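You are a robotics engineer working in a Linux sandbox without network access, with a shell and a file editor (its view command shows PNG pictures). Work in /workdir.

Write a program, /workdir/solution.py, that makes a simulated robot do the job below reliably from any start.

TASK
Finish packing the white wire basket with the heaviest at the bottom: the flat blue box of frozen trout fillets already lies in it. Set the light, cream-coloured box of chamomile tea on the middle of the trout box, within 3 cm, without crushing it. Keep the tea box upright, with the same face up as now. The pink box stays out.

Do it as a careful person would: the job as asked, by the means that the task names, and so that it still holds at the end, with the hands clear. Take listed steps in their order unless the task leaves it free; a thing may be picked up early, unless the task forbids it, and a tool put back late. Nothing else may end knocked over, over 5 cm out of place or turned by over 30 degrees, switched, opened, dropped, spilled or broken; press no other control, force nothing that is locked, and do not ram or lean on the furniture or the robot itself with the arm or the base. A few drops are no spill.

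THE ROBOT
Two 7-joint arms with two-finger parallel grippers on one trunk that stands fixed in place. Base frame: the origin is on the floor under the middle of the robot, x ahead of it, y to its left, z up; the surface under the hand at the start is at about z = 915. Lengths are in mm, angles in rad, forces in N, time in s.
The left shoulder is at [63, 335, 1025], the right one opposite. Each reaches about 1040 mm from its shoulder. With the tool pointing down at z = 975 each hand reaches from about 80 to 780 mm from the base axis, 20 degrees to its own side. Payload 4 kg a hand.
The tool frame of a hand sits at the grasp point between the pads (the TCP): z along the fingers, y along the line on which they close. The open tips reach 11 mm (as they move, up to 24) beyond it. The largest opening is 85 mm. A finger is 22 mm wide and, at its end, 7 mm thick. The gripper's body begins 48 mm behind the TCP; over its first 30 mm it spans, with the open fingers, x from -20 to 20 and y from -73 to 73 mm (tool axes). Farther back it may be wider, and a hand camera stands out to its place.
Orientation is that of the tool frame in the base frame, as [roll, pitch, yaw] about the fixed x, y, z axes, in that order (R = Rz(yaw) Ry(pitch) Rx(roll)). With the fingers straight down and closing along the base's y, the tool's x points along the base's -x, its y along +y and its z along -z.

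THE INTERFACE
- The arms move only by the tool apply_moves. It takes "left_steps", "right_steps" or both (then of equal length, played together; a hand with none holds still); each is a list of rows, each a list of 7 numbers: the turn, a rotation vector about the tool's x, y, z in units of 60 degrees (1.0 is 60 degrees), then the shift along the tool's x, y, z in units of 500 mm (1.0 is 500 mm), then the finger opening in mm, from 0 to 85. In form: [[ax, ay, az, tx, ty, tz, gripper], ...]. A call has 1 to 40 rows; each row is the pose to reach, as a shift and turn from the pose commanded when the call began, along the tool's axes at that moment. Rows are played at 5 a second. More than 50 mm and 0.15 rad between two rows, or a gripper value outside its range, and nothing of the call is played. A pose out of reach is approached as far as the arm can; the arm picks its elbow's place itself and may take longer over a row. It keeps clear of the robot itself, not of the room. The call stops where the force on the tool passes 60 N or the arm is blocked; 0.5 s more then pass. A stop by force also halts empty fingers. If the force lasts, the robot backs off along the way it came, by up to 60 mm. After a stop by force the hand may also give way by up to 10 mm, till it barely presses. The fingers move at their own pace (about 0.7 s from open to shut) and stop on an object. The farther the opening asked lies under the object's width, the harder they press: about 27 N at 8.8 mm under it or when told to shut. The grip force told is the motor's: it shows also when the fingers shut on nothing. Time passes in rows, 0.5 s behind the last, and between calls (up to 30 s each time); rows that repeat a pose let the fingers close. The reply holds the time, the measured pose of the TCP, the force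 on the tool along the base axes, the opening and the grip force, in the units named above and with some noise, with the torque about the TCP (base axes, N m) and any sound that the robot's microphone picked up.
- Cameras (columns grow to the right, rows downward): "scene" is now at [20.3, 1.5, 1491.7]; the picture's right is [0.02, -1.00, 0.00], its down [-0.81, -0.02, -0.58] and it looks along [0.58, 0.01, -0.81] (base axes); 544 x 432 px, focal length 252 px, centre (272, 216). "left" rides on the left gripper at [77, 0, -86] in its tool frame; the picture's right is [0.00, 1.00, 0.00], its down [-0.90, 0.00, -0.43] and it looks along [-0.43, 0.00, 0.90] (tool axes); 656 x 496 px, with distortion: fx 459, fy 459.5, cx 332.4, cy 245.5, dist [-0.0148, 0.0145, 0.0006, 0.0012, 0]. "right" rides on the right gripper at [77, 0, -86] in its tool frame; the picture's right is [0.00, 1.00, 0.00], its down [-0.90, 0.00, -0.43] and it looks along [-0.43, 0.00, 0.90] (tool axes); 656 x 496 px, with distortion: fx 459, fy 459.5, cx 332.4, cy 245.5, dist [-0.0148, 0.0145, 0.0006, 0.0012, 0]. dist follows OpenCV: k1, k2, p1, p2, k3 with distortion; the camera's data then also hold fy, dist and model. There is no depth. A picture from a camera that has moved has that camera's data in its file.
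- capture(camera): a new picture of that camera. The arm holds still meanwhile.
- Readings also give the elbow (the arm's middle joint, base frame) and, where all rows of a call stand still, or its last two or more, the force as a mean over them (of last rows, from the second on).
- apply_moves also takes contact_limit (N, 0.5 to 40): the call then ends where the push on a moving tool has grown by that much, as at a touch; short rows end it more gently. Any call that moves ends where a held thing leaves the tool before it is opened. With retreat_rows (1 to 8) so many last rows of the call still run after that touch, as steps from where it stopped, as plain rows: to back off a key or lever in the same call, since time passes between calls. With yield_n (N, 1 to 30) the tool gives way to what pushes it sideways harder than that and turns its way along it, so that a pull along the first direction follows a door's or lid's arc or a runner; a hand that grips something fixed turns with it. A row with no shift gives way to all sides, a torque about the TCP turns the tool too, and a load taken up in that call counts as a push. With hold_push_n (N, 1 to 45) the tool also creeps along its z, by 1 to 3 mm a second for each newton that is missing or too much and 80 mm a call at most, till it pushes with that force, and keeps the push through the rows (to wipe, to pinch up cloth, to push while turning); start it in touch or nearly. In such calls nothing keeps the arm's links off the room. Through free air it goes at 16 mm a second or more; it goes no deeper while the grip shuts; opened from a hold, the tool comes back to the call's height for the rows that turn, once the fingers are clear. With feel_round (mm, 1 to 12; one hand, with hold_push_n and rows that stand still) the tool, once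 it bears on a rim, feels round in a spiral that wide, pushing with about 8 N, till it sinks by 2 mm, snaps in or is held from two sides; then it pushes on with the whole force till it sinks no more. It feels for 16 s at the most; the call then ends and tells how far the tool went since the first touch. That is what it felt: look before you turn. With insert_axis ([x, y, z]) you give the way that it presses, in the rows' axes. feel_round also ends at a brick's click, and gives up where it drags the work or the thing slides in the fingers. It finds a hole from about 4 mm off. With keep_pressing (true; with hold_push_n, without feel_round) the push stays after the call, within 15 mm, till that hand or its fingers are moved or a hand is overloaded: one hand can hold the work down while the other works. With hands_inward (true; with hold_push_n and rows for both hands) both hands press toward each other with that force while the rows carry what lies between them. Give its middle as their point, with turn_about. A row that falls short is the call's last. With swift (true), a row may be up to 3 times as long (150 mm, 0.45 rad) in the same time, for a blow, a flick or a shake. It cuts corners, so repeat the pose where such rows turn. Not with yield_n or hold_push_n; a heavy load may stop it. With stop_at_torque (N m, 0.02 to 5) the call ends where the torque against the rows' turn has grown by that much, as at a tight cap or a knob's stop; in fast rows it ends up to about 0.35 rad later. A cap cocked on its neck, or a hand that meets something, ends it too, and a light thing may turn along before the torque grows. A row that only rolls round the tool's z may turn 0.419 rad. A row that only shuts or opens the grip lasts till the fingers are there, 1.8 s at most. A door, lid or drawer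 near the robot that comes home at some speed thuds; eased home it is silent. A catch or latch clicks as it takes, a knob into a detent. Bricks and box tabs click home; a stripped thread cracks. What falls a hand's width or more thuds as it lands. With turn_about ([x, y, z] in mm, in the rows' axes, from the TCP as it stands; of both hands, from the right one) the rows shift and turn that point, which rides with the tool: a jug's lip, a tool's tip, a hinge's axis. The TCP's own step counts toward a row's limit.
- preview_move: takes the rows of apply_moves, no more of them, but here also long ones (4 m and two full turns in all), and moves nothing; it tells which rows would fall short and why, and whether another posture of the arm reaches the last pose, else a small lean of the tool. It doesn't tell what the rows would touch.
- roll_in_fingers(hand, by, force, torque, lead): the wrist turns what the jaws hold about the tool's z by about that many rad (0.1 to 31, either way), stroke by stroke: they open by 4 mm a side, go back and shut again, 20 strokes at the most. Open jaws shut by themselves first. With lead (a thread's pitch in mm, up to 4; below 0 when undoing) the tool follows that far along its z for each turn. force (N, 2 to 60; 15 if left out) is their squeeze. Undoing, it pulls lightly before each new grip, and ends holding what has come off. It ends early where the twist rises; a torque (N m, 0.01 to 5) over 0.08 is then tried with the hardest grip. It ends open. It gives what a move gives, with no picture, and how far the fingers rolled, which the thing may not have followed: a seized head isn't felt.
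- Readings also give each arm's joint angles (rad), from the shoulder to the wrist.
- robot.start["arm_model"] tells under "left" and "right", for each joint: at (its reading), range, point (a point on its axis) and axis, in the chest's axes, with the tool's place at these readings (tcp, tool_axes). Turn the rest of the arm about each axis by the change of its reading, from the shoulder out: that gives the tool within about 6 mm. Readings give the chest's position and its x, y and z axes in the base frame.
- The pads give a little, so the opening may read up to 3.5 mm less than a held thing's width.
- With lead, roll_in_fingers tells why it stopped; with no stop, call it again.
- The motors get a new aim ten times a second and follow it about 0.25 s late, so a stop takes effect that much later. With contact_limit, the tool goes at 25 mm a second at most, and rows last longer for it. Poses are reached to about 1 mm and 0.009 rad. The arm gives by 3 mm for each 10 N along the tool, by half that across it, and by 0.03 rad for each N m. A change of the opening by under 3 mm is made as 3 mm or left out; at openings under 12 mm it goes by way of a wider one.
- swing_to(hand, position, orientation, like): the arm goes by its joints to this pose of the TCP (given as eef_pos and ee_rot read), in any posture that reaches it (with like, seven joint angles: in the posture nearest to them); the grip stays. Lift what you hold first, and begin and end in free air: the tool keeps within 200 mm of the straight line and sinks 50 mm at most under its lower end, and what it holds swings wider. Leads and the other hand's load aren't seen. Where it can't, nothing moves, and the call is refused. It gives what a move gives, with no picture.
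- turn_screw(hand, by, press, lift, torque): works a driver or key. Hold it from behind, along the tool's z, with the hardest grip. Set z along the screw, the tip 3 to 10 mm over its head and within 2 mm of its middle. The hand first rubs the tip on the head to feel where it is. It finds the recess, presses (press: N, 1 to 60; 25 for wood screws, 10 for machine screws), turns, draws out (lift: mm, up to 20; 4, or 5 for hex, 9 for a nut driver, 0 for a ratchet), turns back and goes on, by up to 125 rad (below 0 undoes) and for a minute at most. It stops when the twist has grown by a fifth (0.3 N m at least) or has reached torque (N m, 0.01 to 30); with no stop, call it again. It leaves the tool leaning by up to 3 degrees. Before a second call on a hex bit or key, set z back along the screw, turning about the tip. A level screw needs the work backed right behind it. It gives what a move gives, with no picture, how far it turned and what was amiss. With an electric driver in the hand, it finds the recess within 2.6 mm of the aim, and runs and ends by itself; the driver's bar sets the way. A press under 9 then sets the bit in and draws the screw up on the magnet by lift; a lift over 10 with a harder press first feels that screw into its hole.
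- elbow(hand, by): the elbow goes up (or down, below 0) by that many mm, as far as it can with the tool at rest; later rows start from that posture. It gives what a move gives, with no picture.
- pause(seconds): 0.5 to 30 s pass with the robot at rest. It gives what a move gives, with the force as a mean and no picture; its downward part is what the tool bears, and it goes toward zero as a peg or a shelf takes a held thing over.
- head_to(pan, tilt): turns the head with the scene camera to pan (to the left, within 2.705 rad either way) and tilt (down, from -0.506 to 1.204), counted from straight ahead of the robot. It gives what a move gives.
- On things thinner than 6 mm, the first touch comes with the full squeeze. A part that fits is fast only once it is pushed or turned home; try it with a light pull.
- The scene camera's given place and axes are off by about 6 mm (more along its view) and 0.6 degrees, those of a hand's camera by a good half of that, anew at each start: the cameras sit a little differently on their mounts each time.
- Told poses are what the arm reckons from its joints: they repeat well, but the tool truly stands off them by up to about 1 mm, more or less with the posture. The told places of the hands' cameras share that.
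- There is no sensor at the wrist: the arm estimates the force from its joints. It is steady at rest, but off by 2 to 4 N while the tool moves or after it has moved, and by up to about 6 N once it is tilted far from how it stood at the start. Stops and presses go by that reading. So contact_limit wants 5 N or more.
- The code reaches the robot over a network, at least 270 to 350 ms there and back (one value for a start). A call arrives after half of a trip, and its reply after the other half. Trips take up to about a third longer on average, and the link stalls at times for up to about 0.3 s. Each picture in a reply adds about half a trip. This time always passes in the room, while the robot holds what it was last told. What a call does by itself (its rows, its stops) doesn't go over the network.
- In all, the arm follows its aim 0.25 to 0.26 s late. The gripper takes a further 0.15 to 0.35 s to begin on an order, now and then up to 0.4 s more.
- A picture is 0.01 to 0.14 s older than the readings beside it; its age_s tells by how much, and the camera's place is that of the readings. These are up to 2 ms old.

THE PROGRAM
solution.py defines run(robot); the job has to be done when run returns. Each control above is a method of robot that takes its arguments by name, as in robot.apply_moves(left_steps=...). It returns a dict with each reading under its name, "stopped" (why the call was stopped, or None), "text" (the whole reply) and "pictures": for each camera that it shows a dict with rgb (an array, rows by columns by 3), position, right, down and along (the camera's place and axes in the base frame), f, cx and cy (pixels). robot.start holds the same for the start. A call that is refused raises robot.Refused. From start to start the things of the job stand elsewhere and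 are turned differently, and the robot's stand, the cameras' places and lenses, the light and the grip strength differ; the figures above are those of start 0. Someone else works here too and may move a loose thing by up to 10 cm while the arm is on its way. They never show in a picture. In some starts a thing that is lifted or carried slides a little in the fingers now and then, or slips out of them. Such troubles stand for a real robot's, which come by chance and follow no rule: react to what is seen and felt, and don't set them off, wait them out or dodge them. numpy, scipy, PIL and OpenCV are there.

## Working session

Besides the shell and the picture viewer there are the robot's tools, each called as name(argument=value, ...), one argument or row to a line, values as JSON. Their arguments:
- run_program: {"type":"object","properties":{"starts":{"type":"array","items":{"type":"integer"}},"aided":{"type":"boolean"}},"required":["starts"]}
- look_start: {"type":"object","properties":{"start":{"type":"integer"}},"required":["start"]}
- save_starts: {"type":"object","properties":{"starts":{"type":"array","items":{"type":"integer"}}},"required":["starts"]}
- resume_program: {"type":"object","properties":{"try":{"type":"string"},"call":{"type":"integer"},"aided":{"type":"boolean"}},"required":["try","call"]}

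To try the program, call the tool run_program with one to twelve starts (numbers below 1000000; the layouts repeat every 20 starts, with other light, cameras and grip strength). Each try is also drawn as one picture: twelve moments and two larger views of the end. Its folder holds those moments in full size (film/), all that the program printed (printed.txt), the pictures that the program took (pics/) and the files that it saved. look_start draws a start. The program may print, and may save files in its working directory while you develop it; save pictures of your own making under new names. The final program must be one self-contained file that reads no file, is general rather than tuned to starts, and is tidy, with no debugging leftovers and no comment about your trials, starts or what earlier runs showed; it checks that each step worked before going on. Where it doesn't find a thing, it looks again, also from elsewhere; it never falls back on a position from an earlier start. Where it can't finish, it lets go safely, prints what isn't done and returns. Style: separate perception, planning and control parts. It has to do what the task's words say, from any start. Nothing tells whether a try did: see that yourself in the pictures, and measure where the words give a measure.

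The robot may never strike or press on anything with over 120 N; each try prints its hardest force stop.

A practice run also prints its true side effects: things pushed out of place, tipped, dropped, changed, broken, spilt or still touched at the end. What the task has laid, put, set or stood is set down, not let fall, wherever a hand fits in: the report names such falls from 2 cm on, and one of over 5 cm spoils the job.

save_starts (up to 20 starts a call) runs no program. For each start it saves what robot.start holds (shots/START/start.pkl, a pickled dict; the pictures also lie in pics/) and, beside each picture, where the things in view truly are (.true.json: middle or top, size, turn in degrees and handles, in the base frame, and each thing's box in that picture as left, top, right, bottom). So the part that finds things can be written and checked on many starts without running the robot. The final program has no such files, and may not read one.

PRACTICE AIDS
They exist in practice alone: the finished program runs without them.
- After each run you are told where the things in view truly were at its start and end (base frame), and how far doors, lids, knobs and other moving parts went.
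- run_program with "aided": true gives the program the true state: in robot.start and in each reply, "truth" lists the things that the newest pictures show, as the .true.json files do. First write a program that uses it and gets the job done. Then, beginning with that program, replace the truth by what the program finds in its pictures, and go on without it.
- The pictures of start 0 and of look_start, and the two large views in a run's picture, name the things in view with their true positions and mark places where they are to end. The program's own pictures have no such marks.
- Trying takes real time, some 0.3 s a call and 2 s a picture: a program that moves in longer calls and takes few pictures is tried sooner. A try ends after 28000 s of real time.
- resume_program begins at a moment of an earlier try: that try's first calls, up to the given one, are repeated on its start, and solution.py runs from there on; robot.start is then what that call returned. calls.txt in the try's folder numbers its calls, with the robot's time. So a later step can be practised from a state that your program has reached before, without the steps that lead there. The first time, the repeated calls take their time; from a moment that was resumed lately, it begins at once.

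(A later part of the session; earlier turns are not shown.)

View /tmp/m0.png

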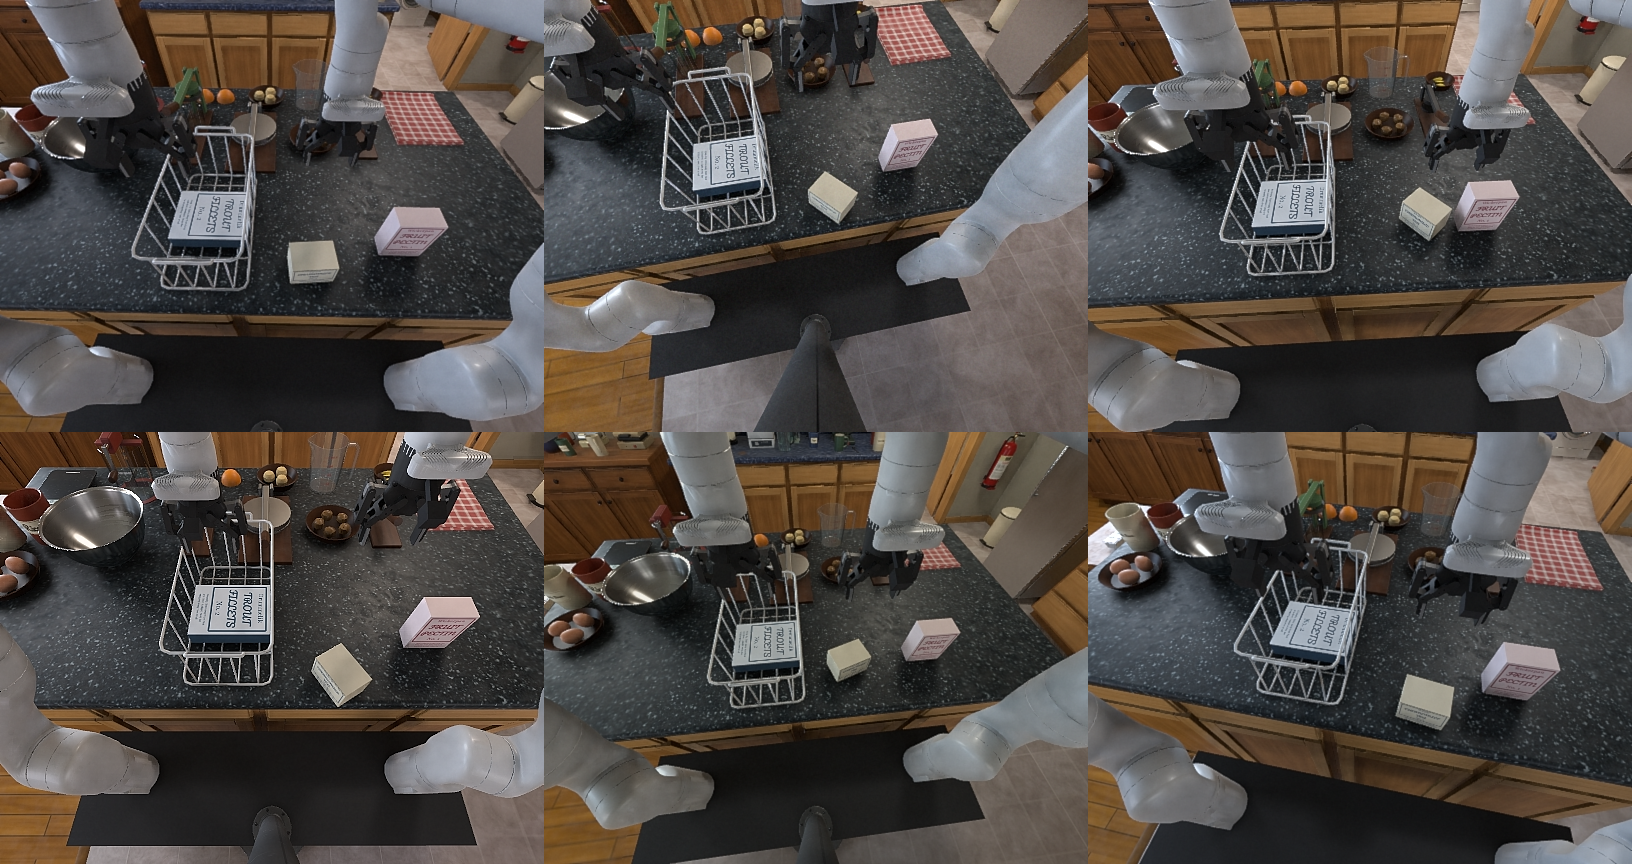

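View /tmp/m6.png

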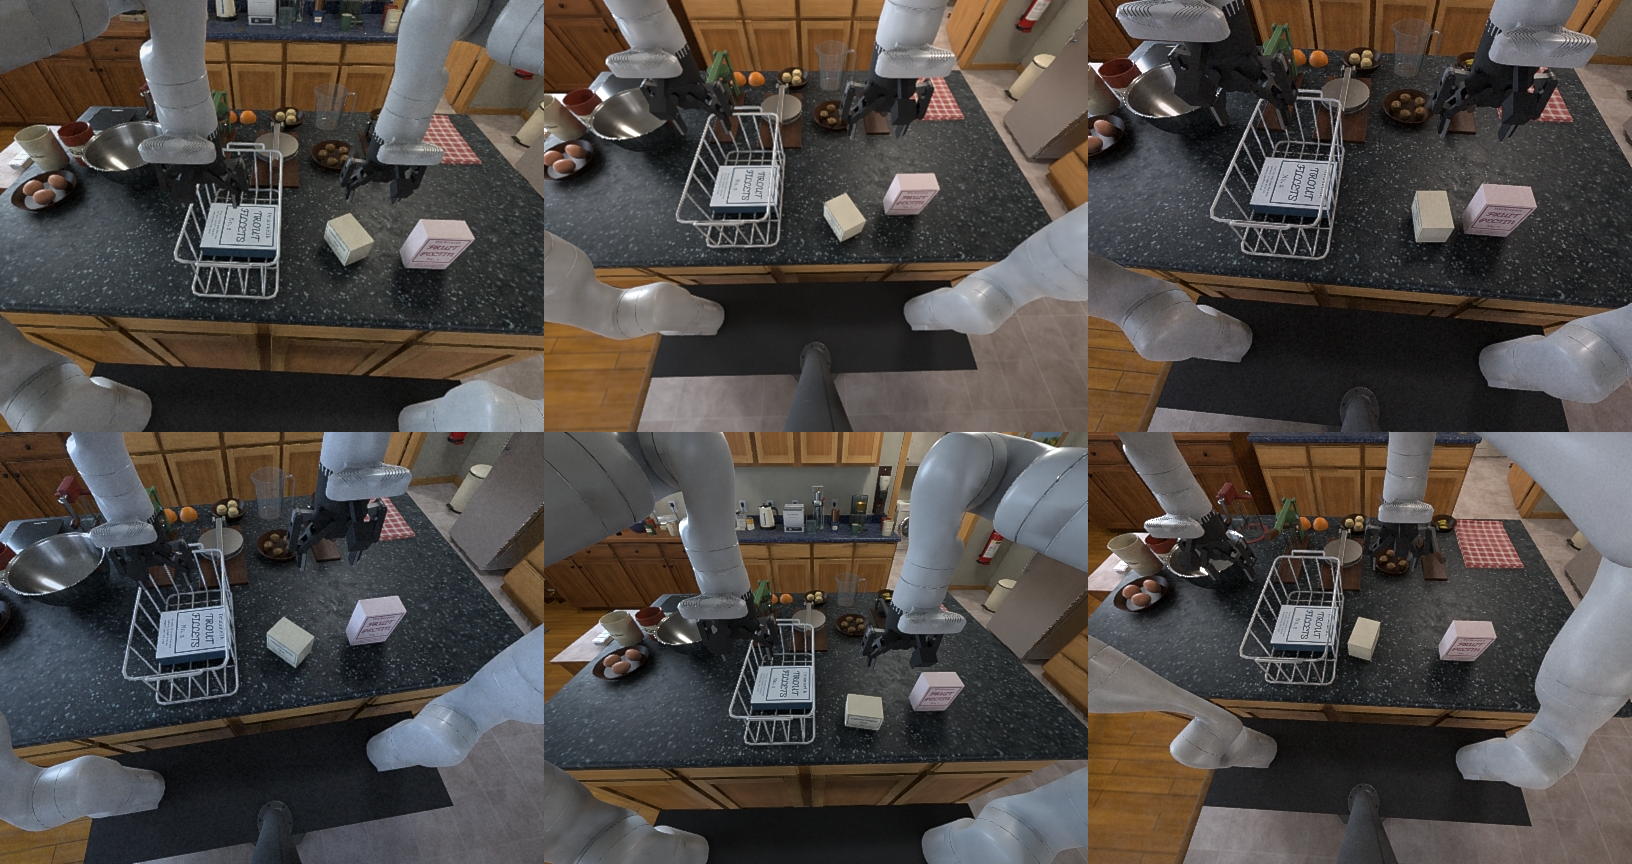

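View /tmp/m12.png

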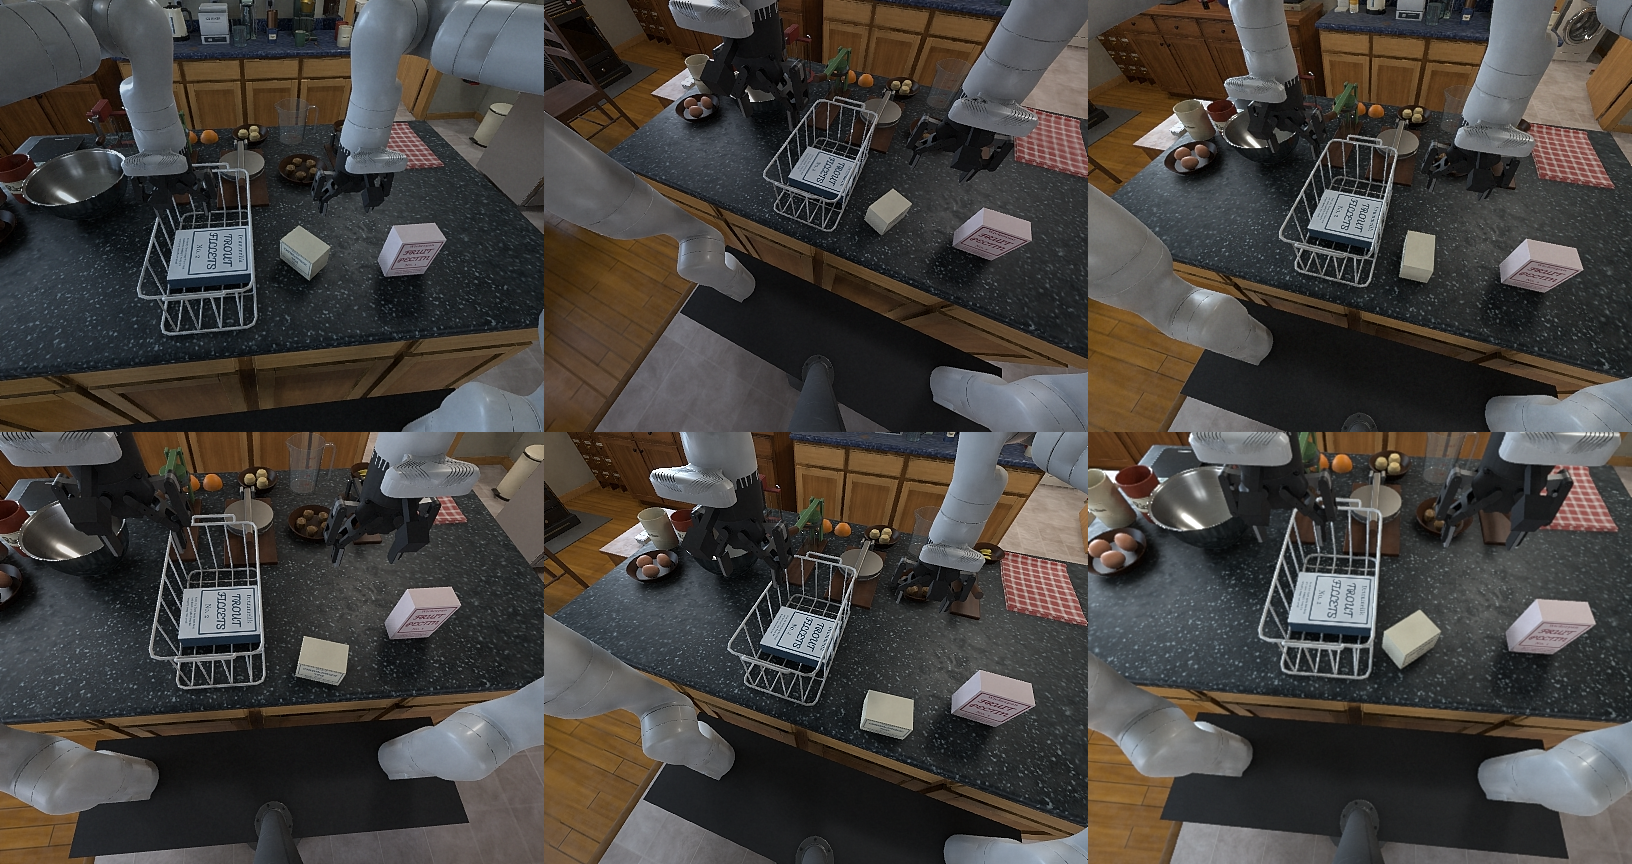

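```bash
cd /workdir; cat > solution.py <<'E'
import numpy as np, pickle
from scipy.spatial.transform import Rotation as Rot

def down(h):
    return Rot.from_euler('z', h).as_matrix() @ np.diag([-1., 1., -1.])

class Arm:
    def __init__(s, robot):
        s.r = robot; s.last = robot.start; s.grip = {'left': 85., 'right': 85.}; s.log=[robot.start]
    def pose(s, h):
        return np.array(s.last[h+'_eef_pos']), Rot.from_euler('xyz', s.last[h+'_ee_rot']).as_matrix()
    def note(s, r, tag):
        s.last = r; s.log.append(r)
        print(tag, 't', r['time_s'], 'stop', r['stopped'], 'pics', list(r.get('pictures', {})))
        for h in ('right',):
            print('   ', h, r.get(h+'_eef_pos'), r.get(h+'_ee_rot'), 'F', r.get(h+'_ft_force'), 'w', r.get(h+'_grip_width'), r.get(h+'_grip_force'), r.get(h+'_joint angles'))
        for t in r.get('truth', []) if isinstance(r.get('truth'), list) else []:
            if 'tea' in t['name']: print('    ', t)
    def move(s, h, p, R, step=35, turn=0.13, grip=None, hold=0, tag='', **kw):
        p0, R0 = s.pose(h)
        if grip is not None: s.grip[h] = grip
        d = R0.T @ (np.array(p) - p0); w = Rot.from_matrix(R0.T @ R).as_rotvec()
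        n = max(1, int(np.ceil(max(np.linalg.norm(d)/step, np.linalg.norm(w)/turn))))
        rows = [list(w*k/n/(np.pi/3)) + list(d*k/n/500) + [s.grip[h]] for k in range(1, n+1)]
        rows += [rows[-1]]*hold
        s.note(s.r.apply_moves(**{h+'_steps': rows}, **kw), tag)
        return s.last
    def cap(s, c):
        r = s.r.capture(camera=c); s.note(r, 'cap '+c); return r

def run(robot):
    a = Arm(robot)
    tr = robot.start['truth']
    tr = tr['things'] if isinstance(tr, dict) else tr
    T = {t['name']: t for t in tr}
    tea = T['chamomile tea box']; trout = T['box of frozen trout fillets']
    p, R = a.pose('left')
    a.move('left', [p[0], p[1], 1250], R, tag='lup')
    print(a.last['text'])
    a.move('left', [330, 480, 1250], R, tag='lside')
    a.note(robot.head_to(pan=0, tilt=1.0), 'head')
    p, R = a.pose('right')
    a.move('right', [p[0], p[1], 1200], R, tag='rup')
    a.cap('scene')
    print(a.last['text'])
    c = np.array(trout['centre'])
    a.move('right', [c[0]-50, c[1], 1200], down(0), tag='over trout')
    a.cap('right')
    t = np.array(tea['centre'])
    h = np.radians(tea['yaw']); h = (h - 0.3) % np.pi + 0.3 - np.pi
    a.move('right', [t[0], t[1], 1200], down(h), tag='over tea')
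    a.cap('right'); a.cap('scene')
    a.move('right', [t[0], t[1], 1100], down(h), tag='over tea')
    a.cap('right')
    a.move('right', [t[0], t[1], 1020], down(h), tag='over tea')
    a.cap('right')
    a.move('right', [t[0], t[1], 960], down(h), tag='down', contact_limit=8)
    a.cap('right')
    for g in (76, 73, 70, 67):
        a.move('right', [t[0], t[1], 960], down(h), tag='grip %d' % g, grip=g, hold=3)
    a.cap('right')
    a.move('right', [t[0], t[1], 1170], down(h), tag='lift', step=25)
    a.cap('right'); a.cap('scene')
    a.move('right', [c[0], c[1], 1170], down(0), tag='carry', step=25)
    a.cap('right'); a.cap('scene')
    a.move('right', [c[0], c[1], 1016], down(0), tag='lower', step=10, contact_limit=8)
    a.cap('right'); a.cap('scene')
    a.move('right', [c[0], c[1], 1000], down(0), tag='touch', step=1, contact_limit=5)
    print(a.last['text'])
    a.note(robot.pause(seconds=0.5), 'pause')
    p, R = a.pose('right')
    a.move('right', p, R, tag='open', grip=85, hold=3)
    a.move('right', [p[0], p[1], 1200], R, tag='up', step=20)
    a.cap('right'); a.cap('scene')
E
```

```text
(no output)
```

run_program(
  starts=[0],
  aided=true,
)

```text
start 0: the program crashed; ended at 8 s after 5 calls; force stops 0; side effects: none; picture: runs/002_start0/film.png
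truly, at the start (base frame, mm): chamomile tea box middle [285.0, -95.0, 950.0], turned -85.0 degrees; box of frozen trout fillets middle [410.0, 150.0, 941.0], turned 180.0 degrees; freezer basket middle [409.0, 150.0, 1000.0], turned 90.0 degrees; fruit pectin box middle [350.0, -320.0, 980.0], turned 90.0 degrees; walnut middle [720.0, -127.0, 936.0], turned 162.0 degrees; baking cabinet left drawer middle [404.0, -122.0, 775.0], slid to 0.0 (shut 0.0, open 424.0); walnut middle [735.0, -174.0, 936.0], turned -126.0 degrees; walnut middle [760.0, -98.0, 936.0], turned 90.0 degrees; nut dish middle [760.0, -140.0, 930.0], turned 90.0 degrees; tortilla press lever middle [777.0, 70.0, 952.0], turned to -0.0 degrees (shut 0.0, open 112.0); tortilla press middle [760.0, 70.0, 944.0], turned -90.0 degrees; jar cabinet right drawer middle [404.0, 292.0, 775.0], slid to 0.0 (shut 0.0, open 424.0)
truly, at the end (base frame, mm): chamomile tea box middle [285.0, -95.0, 950.0], turned -85.0 degrees; box of frozen trout fillets middle [410.0, 150.0, 941.0], turned 180.0 degrees; fruit pectin box middle [350.0, -320.0, 980.0], turned 90.0 degrees; freezer basket middle [409.0, 150.0, 1000.0], turned 90.0 degrees; walnut middle [720.0, -127.0, 936.0], turned 162.0 degrees; walnut middle [735.0, -174.0, 936.0], turned -126.0 degrees; walnut middle [760.0, -98.0, 936.0], turned 90.0 degrees; nut dish middle [760.0, -140.0, 930.0], turned 90.0 degrees; steel mixing bowl middle [650.0, 520.0, 977.0], turned -90.0 degrees; baking cabinet left drawer middle [404.0, -122.0, 775.0], slid to 0.0 (shut 0.0, open 424.0); walnut middle [785.0, -174.0, 936.0], turned -54.0 degrees; walnut middle [800.0, -127.0, 936.0], turned 18.0 degrees
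truly, parts that move: baking cabinet left drawer slides from 0 (shut) to 424 (open) mm: 0 at the start, 0 to 0 on the way, 0 at the end; tortilla press lever turns from 0 (shut) to 112 (open) degrees: -0 at the start, -0 to -0 on the way, -0 at the end; jar cabinet right drawer slides from 0 (shut) to 424 (open) mm: 0 at the start, 0 to 0 on the way, 0 at the end
, -95.0, 950.0], 'size': [100.0, 70.0, 70.0], 'yaw': -85.0, 'tilt': 0, 'foot_top_z': [915.0, 985.0]}
time_s: 1.1
left_eef_pos: [328.4, 183.9, 1250.1]
left_ee_rot: [3.141, 0.002, 3.142]
left_ft_force: [0.2, 1.3, 0.1]
left_ft_torque: [-0.05, 0.08, -0.22]
left_grip_width: 85.1
left_grip_force: 0.1
left_joint angles: [0.569, 0.026, 0.079, 1.171, -0.002, 1.941, 2.649]
left_elbow: [73.0, 328.1, 1445.1]
right_eef_pos: [443.0, -123.3, 1117.9]
right_ee_rot: [3.141, 0.0, 3.141]
right_ft_force: [0.1, 0.4, 0.1]
right_ft_torque: [-0.08, 0.01, 0.01]
right_grip_width: 85.1
right_grip_force: 0.1
right_joint angles: [0.141, 0.337, -0.529, 1.267, 0.168, 1.581, 2.498]
right_elbow: [195.0, -317.0, 1423.0]
left joints allow a turn about the tool's z of: [0.349, -5.585]
chest position: [0.1, -0.2, 1024.8]
chest axes: [[1.0, 0.0, 0.0], [0.0, 1.0, 0.0], [0.0, 0.0, 1.0]]
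head pan, tilt: [0.019, 0.946]
lside t 4.5 stop None pics []
    right [443.0, -123.2, 1118.0] [3.141, 0.0, 3.141] F [-1.2, 0.4, -0.5] w 85.1 0.1 [0.14, 0.335, -0.529, 1.267, 0.168, 1.581, 2.499]
     {'name': 'chamomile tea box', 'centre': [285.0, -95.0, 950.0], 'size': [100.0, 70.0, 70.0], 'yaw': -85.0, 'tilt': 0, 'foot_top_z': [915.0, 985.0]}
head t 5.8 stop None pics []
    right [442.9, -123.2, 1117.9] [3.141, 0.0, 3.141] F [-1.2, 0.2, -0.5] w 85.1 0.1 [0.141, 0.337, -0.529, 1.267, 0.168, 1.581, 2.499]
     {'name': 'chamomile tea box', 'centre': [285.0, -95.0, 950.0], 'size': [100.0, 70.0, 70.0], 'yaw': -85.0, 'tilt': 0, 'foot_top_z': [915.0, 985.0]}
rup t 7.3 stop None pics []
    right [442.1, -123.7, 1200.7] [3.139, 0.0, 3.141] F [-0.1, 1.0, -1.3] w 85.1 0.1 [0.188, 0.361, -0.532, 0.963, 0.187, 1.859, 2.503]
     {'name': 'chamomile tea box', 'centre': [285.0, -95.0, 950.0], 'size': [100.0, 70.0, 70.0], 'yaw': -85.0, 'tilt': 0, 'foot_top_z': [915.0, 985.0]}
Traceback (most recent call last):
  File "solution.py", line 44, in run
    a.cap('scene')
    ~~~~~^^^^^^^^^
  File "solution.py", line 29, in cap
    r = s.r.capture(camera=c); s.note(r, 'cap '+c); return r
                               ~~~~~~^^^^^^^^^^^^^
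  File "solution.py", line 14, in note
    print(tag, 't', r['time_s'], 'stop', r['stopped'], 'pics', list(r.get('pictures', {})))
                    ~^^^^^^^^^^
KeyError: 'time_s'
```

```bash
cd /workdir; python3 - <<'E'
s=open('solution.py').read()
s=s.replace("r = s.r.capture(camera=c); s.note(r, 'cap '+c); return r","r = s.r.capture(camera=c); print('cap', c, list(r), r['text'][:200]); return r")
s=s.replace("    print(a.last['text'])\n","",2)
open('solution.py','w').write(s)
E
```

```text
(no output)
```

run_program(
  starts=[0],
  aided=true,
)

```text
start 0: the program ran to its end; ended at 55 s after 36 calls; force stops 3, the hardest at 68 N; side effects: none; picture: runs/003_start0/film.png
truly, at the start (base frame, mm): chamomile tea box middle [285.0, -95.0, 950.0], turned -85.0 degrees; box of frozen trout fillets middle [410.0, 150.0, 941.0], turned 180.0 degrees; freezer basket middle [409.0, 150.0, 1000.0], turned 90.0 degrees; fruit pectin box middle [350.0, -320.0, 980.0], turned 90.0 degrees; walnut middle [720.0, -127.0, 936.0], turned 162.0 degrees; baking cabinet left drawer middle [404.0, -122.0, 775.0], slid to 0.0 (shut 0.0, open 424.0); walnut middle [735.0, -174.0, 936.0], turned -126.0 degrees; walnut middle [760.0, -98.0, 936.0], turned 90.0 degrees; nut dish middle [760.0, -140.0, 930.0], turned 90.0 degrees; tortilla press lever middle [777.0, 70.0, 952.0], turned to -0.0 degrees (shut 0.0, open 112.0); tortilla press middle [760.0, 70.0, 944.0], turned -90.0 degrees; jar cabinet right drawer middle [404.0, 292.0, 775.0], slid to 0.0 (shut 0.0, open 424.0)
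truly, at the end (base frame, mm): chamomile tea box middle [277.0, -79.0, 950.0], turned -85.0 degrees; box of frozen trout fillets middle [412.0, 165.0, 941.0], turned 178.0 degrees; freezer basket middle [411.0, 166.0, 1000.0], turned 88.0 degrees; jar cabinet right drawer middle [404.0, 292.0, 775.0], slid to 0.0 (shut 0.0, open 424.0); tortilla press lever middle [777.0, 70.0, 952.0], turned to -0.0 degrees (shut 0.0, open 112.0); steel mixing bowl middle [650.0, 520.0, 977.0], turned -90.0 degrees; tortilla press middle [760.0, 70.0, 944.0], turned -90.0 degrees
truly, parts that move: baking cabinet left drawer slides from 0 (shut) to 424 (open) mm: 0 at the start, 0 to 0 on the way, 0 at the end; tortilla press lever turns from 0 (shut) to 112 (open) degrees: -0 at the start, -0 to -0 on the way, -0 at the end; jar cabinet right drawer slides from 0 (shut) to 424 (open) mm: 0 at the start, 0 to 0 on the way, 0 at the end; citrus press lever turns from 0 (shut) to 112 (open) degrees: -0 at the start, -0 to -0 on the way, -0 at the end
': 'chamomile tea box', 'centre': [277.0, -79.0, 950.0], 'size': [100.0, 70.0, 70.0], 'yaw': -85.0, 'tilt': 0, 'foot_top_z': [915.0, 985.0]}
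cap right ['stopped', 'text', 'taken', 'truth', 'pictures'] taken
cap scene ['stopped', 'text', 'taken', 'truth', 'pictures'] taken
touch t 47.9 stop None pics []
    right [409.5, 149.3, 1000.5] [3.142, 0.0, 3.138] F [-0.1, 0.8, -0.7] w 67.5 0.1 [0.911, 0.731, -0.065, 0.932, 0.044, 1.478, 2.176]
     {'name': 'chamomile tea box', 'centre': [277.0, -79.0, 950.0], 'size': [100.0, 70.0, 70.0], 'yaw': -85.0, 'tilt': 0, 'foot_top_z': [915.0, 985.0]}
time_s: 47.9
left_eef_pos: [329.7, 471.6, 1248.6]
left_ee_rot: [-3.141, 0.0, -3.14]
left_ft_force: [1.4, 0.8, 1.3]
left_ft_torque: [-0.04, 0.24, -0.15]
left_grip_width: 85.1
left_grip_force: 0.1
left_joint angles: [1.477, -0.426, 1.211, 1.204, 0.452, 2.051, 3.063]
left_elbow: [54.1, 498.9, 1410.0]
right_eef_pos: [409.5, 149.3, 1000.5]
right_ee_rot: [3.142, 0.0, 3.138]
right_ft_force: [-0.1, 0.8, -0.7]
right_ft_torque: [-0.05, 0.07, -0.03]
right_grip_width: 67.5
right_grip_force: 0.1
right_joint angles: [0.911, 0.731, -0.065, 0.932, 0.044, 1.478, 2.176]
right_elbow: [236.1, -112.1, 1338.0]
right joints allow a turn about the tool's z of: [5.76, -1.047]
chest position: [0.1, -0.2, 1024.8]
chest axes: [[1.0, 0.0, 0.0], [0.0, 1.0, 0.0], [0.0, 0.0, 1.0]]
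head pan, tilt: [0.0, 1.002]
stops so far: 3, the hardest at 68 N
pause t 49.2 stop None pics []
    right [409.5, 149.3, 1000.7] [3.142, 0.0, 3.138] F [-0.1, 0.9, -0.6] w 67.5 0.0 [0.911, 0.731, -0.065, 0.932, 0.044, 1.478, 2.176]
     {'name': 'chamomile tea box', 'centre': [277.0, -79.0, 950.0], 'size': [100.0, 70.0, 70.0], 'yaw': -85.0, 'tilt': 0, 'foot_top_z': [915.0, 985.0]}
open t 51.3 stop None pics []
    right [409.5, 149.3, 1000.6] [3.142, 0.0, 3.138] F [-0.1, 0.9, -0.7] w 85.1 0.1 [0.911, 0.731, -0.065, 0.932, 0.044, 1.478, 2.176]
     {'name': 'chamomile tea box', 'centre': [277.0, -79.0, 950.0], 'size': [100.0, 70.0, 70.0], 'yaw': -85.0, 'tilt': 0, 'foot_top_z': [915.0, 985.0]}
up t 53.9 stop None pics []
    right [409.0, 148.4, 1144.2] [3.136, 0.002, 3.14] F [0.1, -0.1, -0.9] w 85.1 0.1 [0.934, 0.841, -0.031, 0.239, 0.024, 2.056, 2.197]
     {'name': 'chamomile tea box', 'centre': [277.0, -79.0, 950.0], 'size': [100.0, 70.0, 70.0], 'yaw': -85.0, 'tilt': 0, 'foot_top_z': [915.0, 985.0]}
cap right ['stopped', 'text', 'taken', 'truth', 'pictures'] taken
cap scene ['stopped', 'text', 'taken', 'truth', 'pictures'] taken
```

```bash
cd /workdir; grep -v "'name'" runs/003_start0/printed.txt | cut -c1-220 | head -60; ls runs/003_start0 runs/003_start0/pics; cat runs/003_start0/calls.txt | cut -c1-200 | head -20
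```

```text
lup t 1.1 stop None pics []
    right [443.0, -123.3, 1117.9] [3.141, 0.0, 3.141] F [0.0, -0.1, -0.1] w 85.1 0.1 [0.141, 0.337, -0.529, 1.267, 0.168, 1.581, 2.498]
lside t 4.4 stop None pics []
    right [443.0, -123.2, 1118.0] [3.141, 0.0, 3.141] F [-0.3, 0.6, -0.3] w 85.1 0.1 [0.14, 0.335, -0.529, 1.267, 0.168, 1.581, 2.499]
head t 5.8 stop None pics []
    right [442.9, -123.2, 1117.9] [3.141, 0.0, 3.141] F [-0.4, 0.4, -0.2] w 85.1 0.1 [0.14, 0.337, -0.529, 1.267, 0.168, 1.581, 2.499]
rup t 7.2 stop None pics []
    right [442.7, -123.6, 1201.0] [3.139, 0.002, 3.141] F [-0.7, 1.1, -1.2] w 85.1 0.0 [0.19, 0.361, -0.532, 0.962, 0.188, 1.859, 2.505]
cap scene ['stopped', 'text', 'taken', 'truth', 'pictures'] taken
over trout t 11.1 stop None pics []
    right [374.9, 98.8, 1197.7] [3.139, 0.0, 3.141] F [-0.2, -0.1, -0.9] w 85.1 0.0 [0.932, 0.646, -0.009, 0.442, 0.007, 2.053, 2.204]
cap right ['stopped', 'text', 'taken', 'truth', 'pictures'] taken
over tea t 14.9 stop None pics []
    right [285.2, -95.5, 1199.5] [3.139, -0.004, 1.658] F [-0.4, 0.1, 0.1] w 85.1 0.0 [0.949, 0.035, 0.159, 1.332, -0.007, 1.772, 0.866]
cap right ['stopped', 'text', 'taken', 'truth', 'pictures'] taken
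cap scene ['stopped', 'text', 'taken', 'truth', 'pictures'] taken
over tea t 17.3 stop None pics []
    right [284.5, -95.2, 1099.9] [-3.136, 0.004, 1.662] F [-0.6, 0.9, 0.3] w 85.1 0.0 [0.932, 0.03, 0.133, 1.656, -0.005, 1.461, 0.864]
cap right ['stopped', 'text', 'taken', 'truth', 'pictures'] taken
over tea t 19.3 stop None pics []
    right [285.9, -95.1, 1020.6] [3.138, 0.005, 1.653] F [0.5, 0.5, -0.9] w 85.1 0.1 [0.916, 0.077, 0.119, 1.868, -0.003, 1.201, 0.857]
cap right ['stopped', 'text', 'taken', 'truth', 'pictures'] taken
down t 22.1 stop stopped in row 2 (right hand): the force on the tool changed by as much as was asked; the commanded pose now lies on the row's line, as far along as the tool got pics []
    right [285.8, -94.9, 995.6] [3.14, -0.003, 1.653] F [0.4, -0.5, 0.8] w 85.1 0.6 [0.904, 0.099, 0.113, 1.927, -0.014, 1.112, 0.869]
cap right ['stopped', 'text', 'taken', 'truth', 'pictures'] taken
grip 76 t 24.1 stop stopped in row 4 (right hand): the force on the tool passed its limit at 66 N (the readings are from after the stop); the commanded pose is now the measured one pics []
    right [278.8, -94.1, 986.8] [-3.054, -0.016, 1.672] F [1.3, 0.2, 2.8] w 83.8 0.1 [0.852, 0.143, 0.11, 1.911, -0.087, 1.15, 0.967]
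grip 73 t 25.3 stop stopped in row 3 (right hand): the force on the tool passed its limit at 65 N (the readings are from after the stop); the commanded pose is now the measured one pics []
    right [280.9, -93.6, 988.0] [-3.072, -0.011, 1.67] F [0.4, 0.0, -0.6] w 80.3 0.1 [0.852, 0.138, 0.098, 1.911, -0.07, 1.143, 0.946]
grip 70 t 26.6 stop stopped in row 3 (right hand): the force on the tool passed its limit at 68 N (the readings are from after the stop); the commanded pose is now the measured one pics []
    right [279.5, -93.7, 986.6] [-3.096, -0.014, 1.665] F [0.6, -2.0, 6.6] w 83.5 0.0 [0.855, 0.122, 0.084, 1.934, -0.056, 1.114, 0.92]
grip 67 t 29.0 stop None pics []
    right [287.8, -93.5, 964.8] [3.131, -0.003, 1.658] F [2.1, 0.7, 8.0] w 73.9 6.8 [0.871, 0.138, 0.075, 1.993, -0.009, 1.0, 0.867]
cap right ['stopped', 'text', 'taken', 'truth', 'pictures'] taken
lift t 30.7 stop stopped in row 3 (right hand): the held thing left the tool; the commanded pose is now the measured one pics []
    right [284.0, -95.5, 1012.8] [3.136, -0.004, 1.66] F [-1.1, -0.7, 0.2] w 70.1 0.4 [0.867, 0.077, 0.066, 1.892, -0.005, 1.168, 0.86]
cap right ['stopped', 'text', 'taken', 'truth', 'pictures'] taken
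cap scene ['stopped', 'text', 'taken', 'truth', 'pictures'] taken
carry t 35.2 stop None pics []
    right [402.2, 134.4, 1159.2] [3.14, 0.0, 3.051] F [-1.4, -1.9, 0.0] w 67.5 0.2 [0.93, 0.789, -0.014, 0.295, 0.009, 2.056, 2.115]
cap right ['stopped', 'text', 'taken', 'truth', 'pictures'] taken
cap scene ['stopped', 'text', 'taken', 'truth', 'pictures'] taken
lower t 42.9 stop None pics []
    right [410.4, 150.4, 1015.5] [3.142, 0.0, 3.138] F [-0.5, -0.2, 0.9] w 67.5 0.0 [0.913, 0.731, -0.061, 0.881, 0.042, 1.529, 2.178]
cap right ['stopped', 'text', 'taken', 'truth', 'pictures'] taken
cap scene ['stopped', 'text', 'taken', 'truth', 'pictures'] taken
touch t 47.9 stop None pics []
    right [409.5, 149.3, 1000.5] [3.142, 0.0, 3.138] F [-0.1, 0.8, -0.7] w 67.5 0.1 [0.911, 0.731, -0.065, 0.932, 0.044, 1.478, 2.176]
time_s: 47.9
left_eef_pos: [329.7, 471.6, 1248.6]
left_ee_rot: [-3.141, 0.0, -3.14]
left_ft_force: [1.4, 0.8, 1.3]
left_ft_torque: [-0.04, 0.24, -0.15]
left_grip_width: 85.1
left_grip_force: 0.1
left_joint angles: [1.477, -0.426, 1.211, 1.204, 0.452, 2.051, 3.063]
left_elbow: [54.1, 498.9, 1410.0]
right_eef_pos: [409.5, 149.3, 1000.5]
right_ee_rot: [3.142, 0.0, 3.138]
right_ft_force: [-0.1, 0.8, -0.7]
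runs/003_start0:
calls.txt
film
film.png
pics
printed.txt
solution.py

runs/003_start0/pics:
000_left.json
000_left.png
000_right.json
000_right.png
000_scene.json
000_scene.png
006_scene.json
006_scene.png
008_right.json
008_right.png
011_right.json
011_right.png
012_scene.json
012_scene.png
014_right.json
014_right.png
016_right.json
016_right.png
019_right.json
019_right.png
025_right.json
025_right.png
027_right.json
027_right.png
028_scene.json
028_scene.png
030_right.json
030_right.png
031_scene.json
031_scene.png
034_right.json
034_right.png
035_scene.json
035_scene.png
041_right.json
041_right.png
042_scene.json
042_scene.png
1 1.1 s apply_moves
2 4.4 s apply_moves
3 5.8 s head_to
4 7.2 s apply_moves
5 7.6 s capture
6 11.1 s apply_moves
7 11.5 s capture
8 14.9 s apply_moves
9 15.2 s capture
10 15.7 s capture
11 17.3 s apply_moves
12 17.7 s capture
13 19.3 s apply_moves
14 19.6 s capture
15 22.1 s apply_moves
16 22.4 s capture
17 24.1 s apply_moves
18 25.3 s apply_moves
19 26.6 s apply_moves
20 29.0 s apply_moves
```

View /workdir/runs/003_start0/film.png

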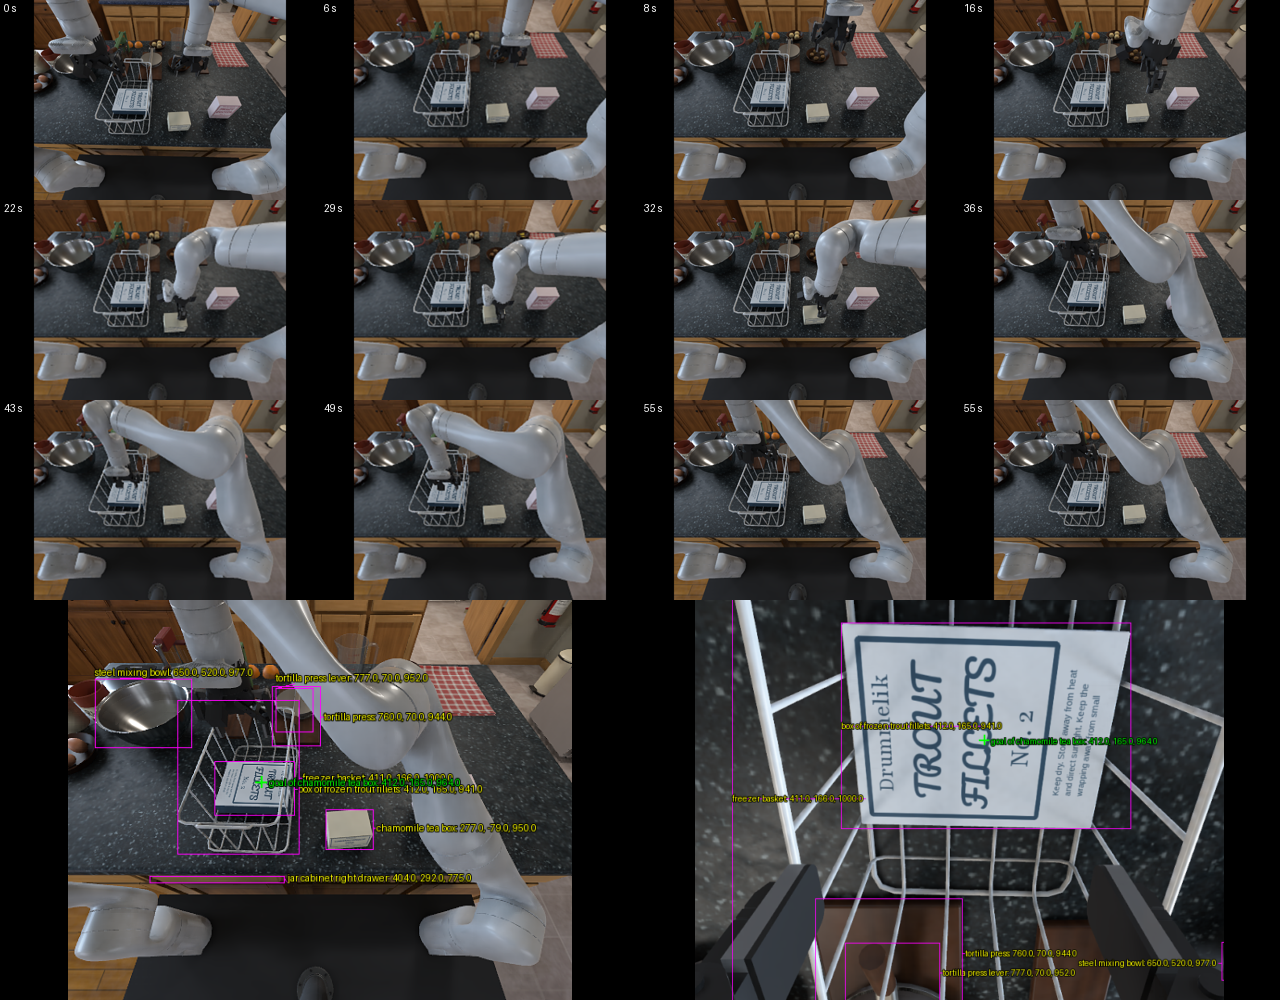

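```bash
cd /workdir; grep -E "^[a-z].* t [0-9]|'name'" runs/003_start0/printed.txt | sed -E "s/.*'centre': (\[[^]]*\]).*'yaw': ([-0-9.]*).*/      \1 \2/" | cut -c1-40 | paste - - | head -20; python3 -c "
import numpy as np
from PIL import Image
ims=[np.array(Image.open(f'runs/003_start0/pics/{n}.png').convert('RGB')) for n in ['008_right','011_right','014_right','016_right','019_right','025_right']]
Image.fromarray(np.vstack([np.hstack(ims[:3]),np.hstack(ims[3:])])).resize((1476,744)).save('/tmp/a.png')
"
```

```text
lup t 1.1 stop None pics []	      [285.0, -95.0, 950.0] -85.0
lside t 4.4 stop None pics []	      [285.0, -95.0, 950.0] -85.0
head t 5.8 stop None pics []	      [285.0, -95.0, 950.0] -85.0
rup t 7.2 stop None pics []	      [285.0, -95.0, 950.0] -85.0
over trout t 11.1 stop None pics []	      [285.0, -95.0, 950.0] -85.0
over tea t 14.9 stop None pics []	      [285.0, -95.0, 950.0] -85.0
over tea t 17.3 stop None pics []	      [285.0, -95.0, 950.0] -85.0
over tea t 19.3 stop None pics []	      [236.0, -80.0, 950.0] -86.0
down t 22.1 stop stopped in row 2 (right	      [236.0, -80.0, 950.0] -86.0
grip 76 t 24.1 stop stopped in row 4 (ri	      [246.0, -79.0, 950.0] -87.0
grip 73 t 25.3 stop stopped in row 3 (ri	      [251.0, -77.0, 950.0] -86.0
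grip 70 t 26.6 stop stopped in row 3 (ri	      [274.0, -78.0, 950.0] -85.0
grip 67 t 29.0 stop None pics []	      [282.0, -78.0, 950.0] -85.0
lift t 30.7 stop stopped in row 3 (right	      [277.0, -79.0, 950.0] -85.0
carry t 35.2 stop None pics []	      [277.0, -79.0, 950.0] -85.0
lower t 42.9 stop None pics []	      [277.0, -79.0, 950.0] -85.0
touch t 47.9 stop None pics []	      [277.0, -79.0, 950.0] -85.0
pause t 49.2 stop None pics []	      [277.0, -79.0, 950.0] -85.0
open t 51.3 stop None pics []	      [277.0, -79.0, 950.0] -85.0
up t 53.9 stop None pics []	      [277.0, -79.0, 950.0] -85.0
```

View /tmp/a.png

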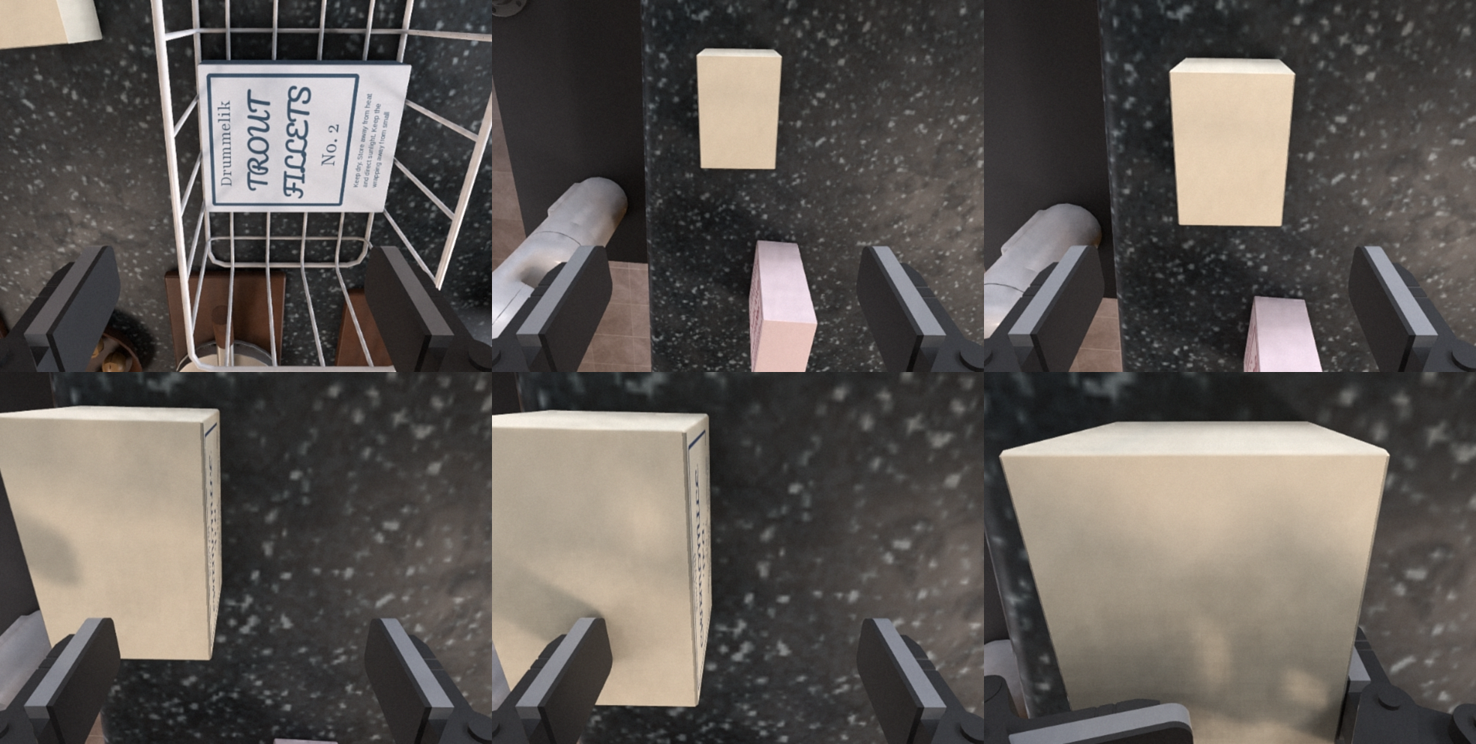

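```bash
cd /workdir; mkdir -p dev; cp solution.py dev/aided0.py; python3 - <<'E'
s=open('solution.py').read()
s=s[:s.index('def run')]
s=s.replace("for h in ('right',):","for h in ('left','right',):").replace("if 'tea' in t['name']: print('    ', t)","pass").replace("print('cap', c, list(r), r['text'][:200]); ","")
s+='''
def aim(pos, target, up=(0,0,1)):
    a=np.array(target,float)-pos; a/=np.linalg.norm(a)
    r=np.cross(a,up); r/=np.linalg.norm(r); d=np.cross(a,r)
    C=np.array([[0,1,0],[-.9026,0,-.4305],[-.4305,0,.9026]])
    R=np.array([r,d,a]).T@C
    return np.array(pos)-R@np.array([77,0,-86.]),R
def run(robot):
    a = Arm(robot)
    r=robot.preview_move(left_steps=[[0,0,0,0,-0.5,0,85],[0,0,0,0,-1.2,0,85]])
    print({k:v for k,v in r.items() if k!='truth'})
    r=robot.preview_move(left_steps=[[0,0,0,0,-0.1,0,85]])
    print({k:v for k,v in r.items() if k!='truth'})
    a.move('right',[330,-330,1200],down(-0.6),tag='park')
    a.move('left',[400,150,1200],down(0),tag='l')
    a.cap('left'); a.cap('scene')
    a.move('left',[400,150,1200],down(1.57),tag='l')
    a.cap('left'); a.cap('scene')
    a.move('left',[400,150,1200],down(3.14),tag='l')
    a.cap('left'); a.cap('scene')
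    a.move('left',[400,150,1200],down(1.57),tag='l')
    a.move('left',[400,150,1160],down(0),tag='l')
    p,R=aim(np.array([400,-230,1300.]),[400,150,1130])
    a.note(robot.swing_to(hand='right',position=list(p),orientation=list(Rot.from_matrix(R).as_euler('xyz'))),'swing')
    a.cap('right')
    a.move('left',[400,150,1160],down(1.57),tag='l')
    a.cap('right'); a.cap('scene')
'''
open('solution.py','w').write(s)
E
```

```text
(no output)
```

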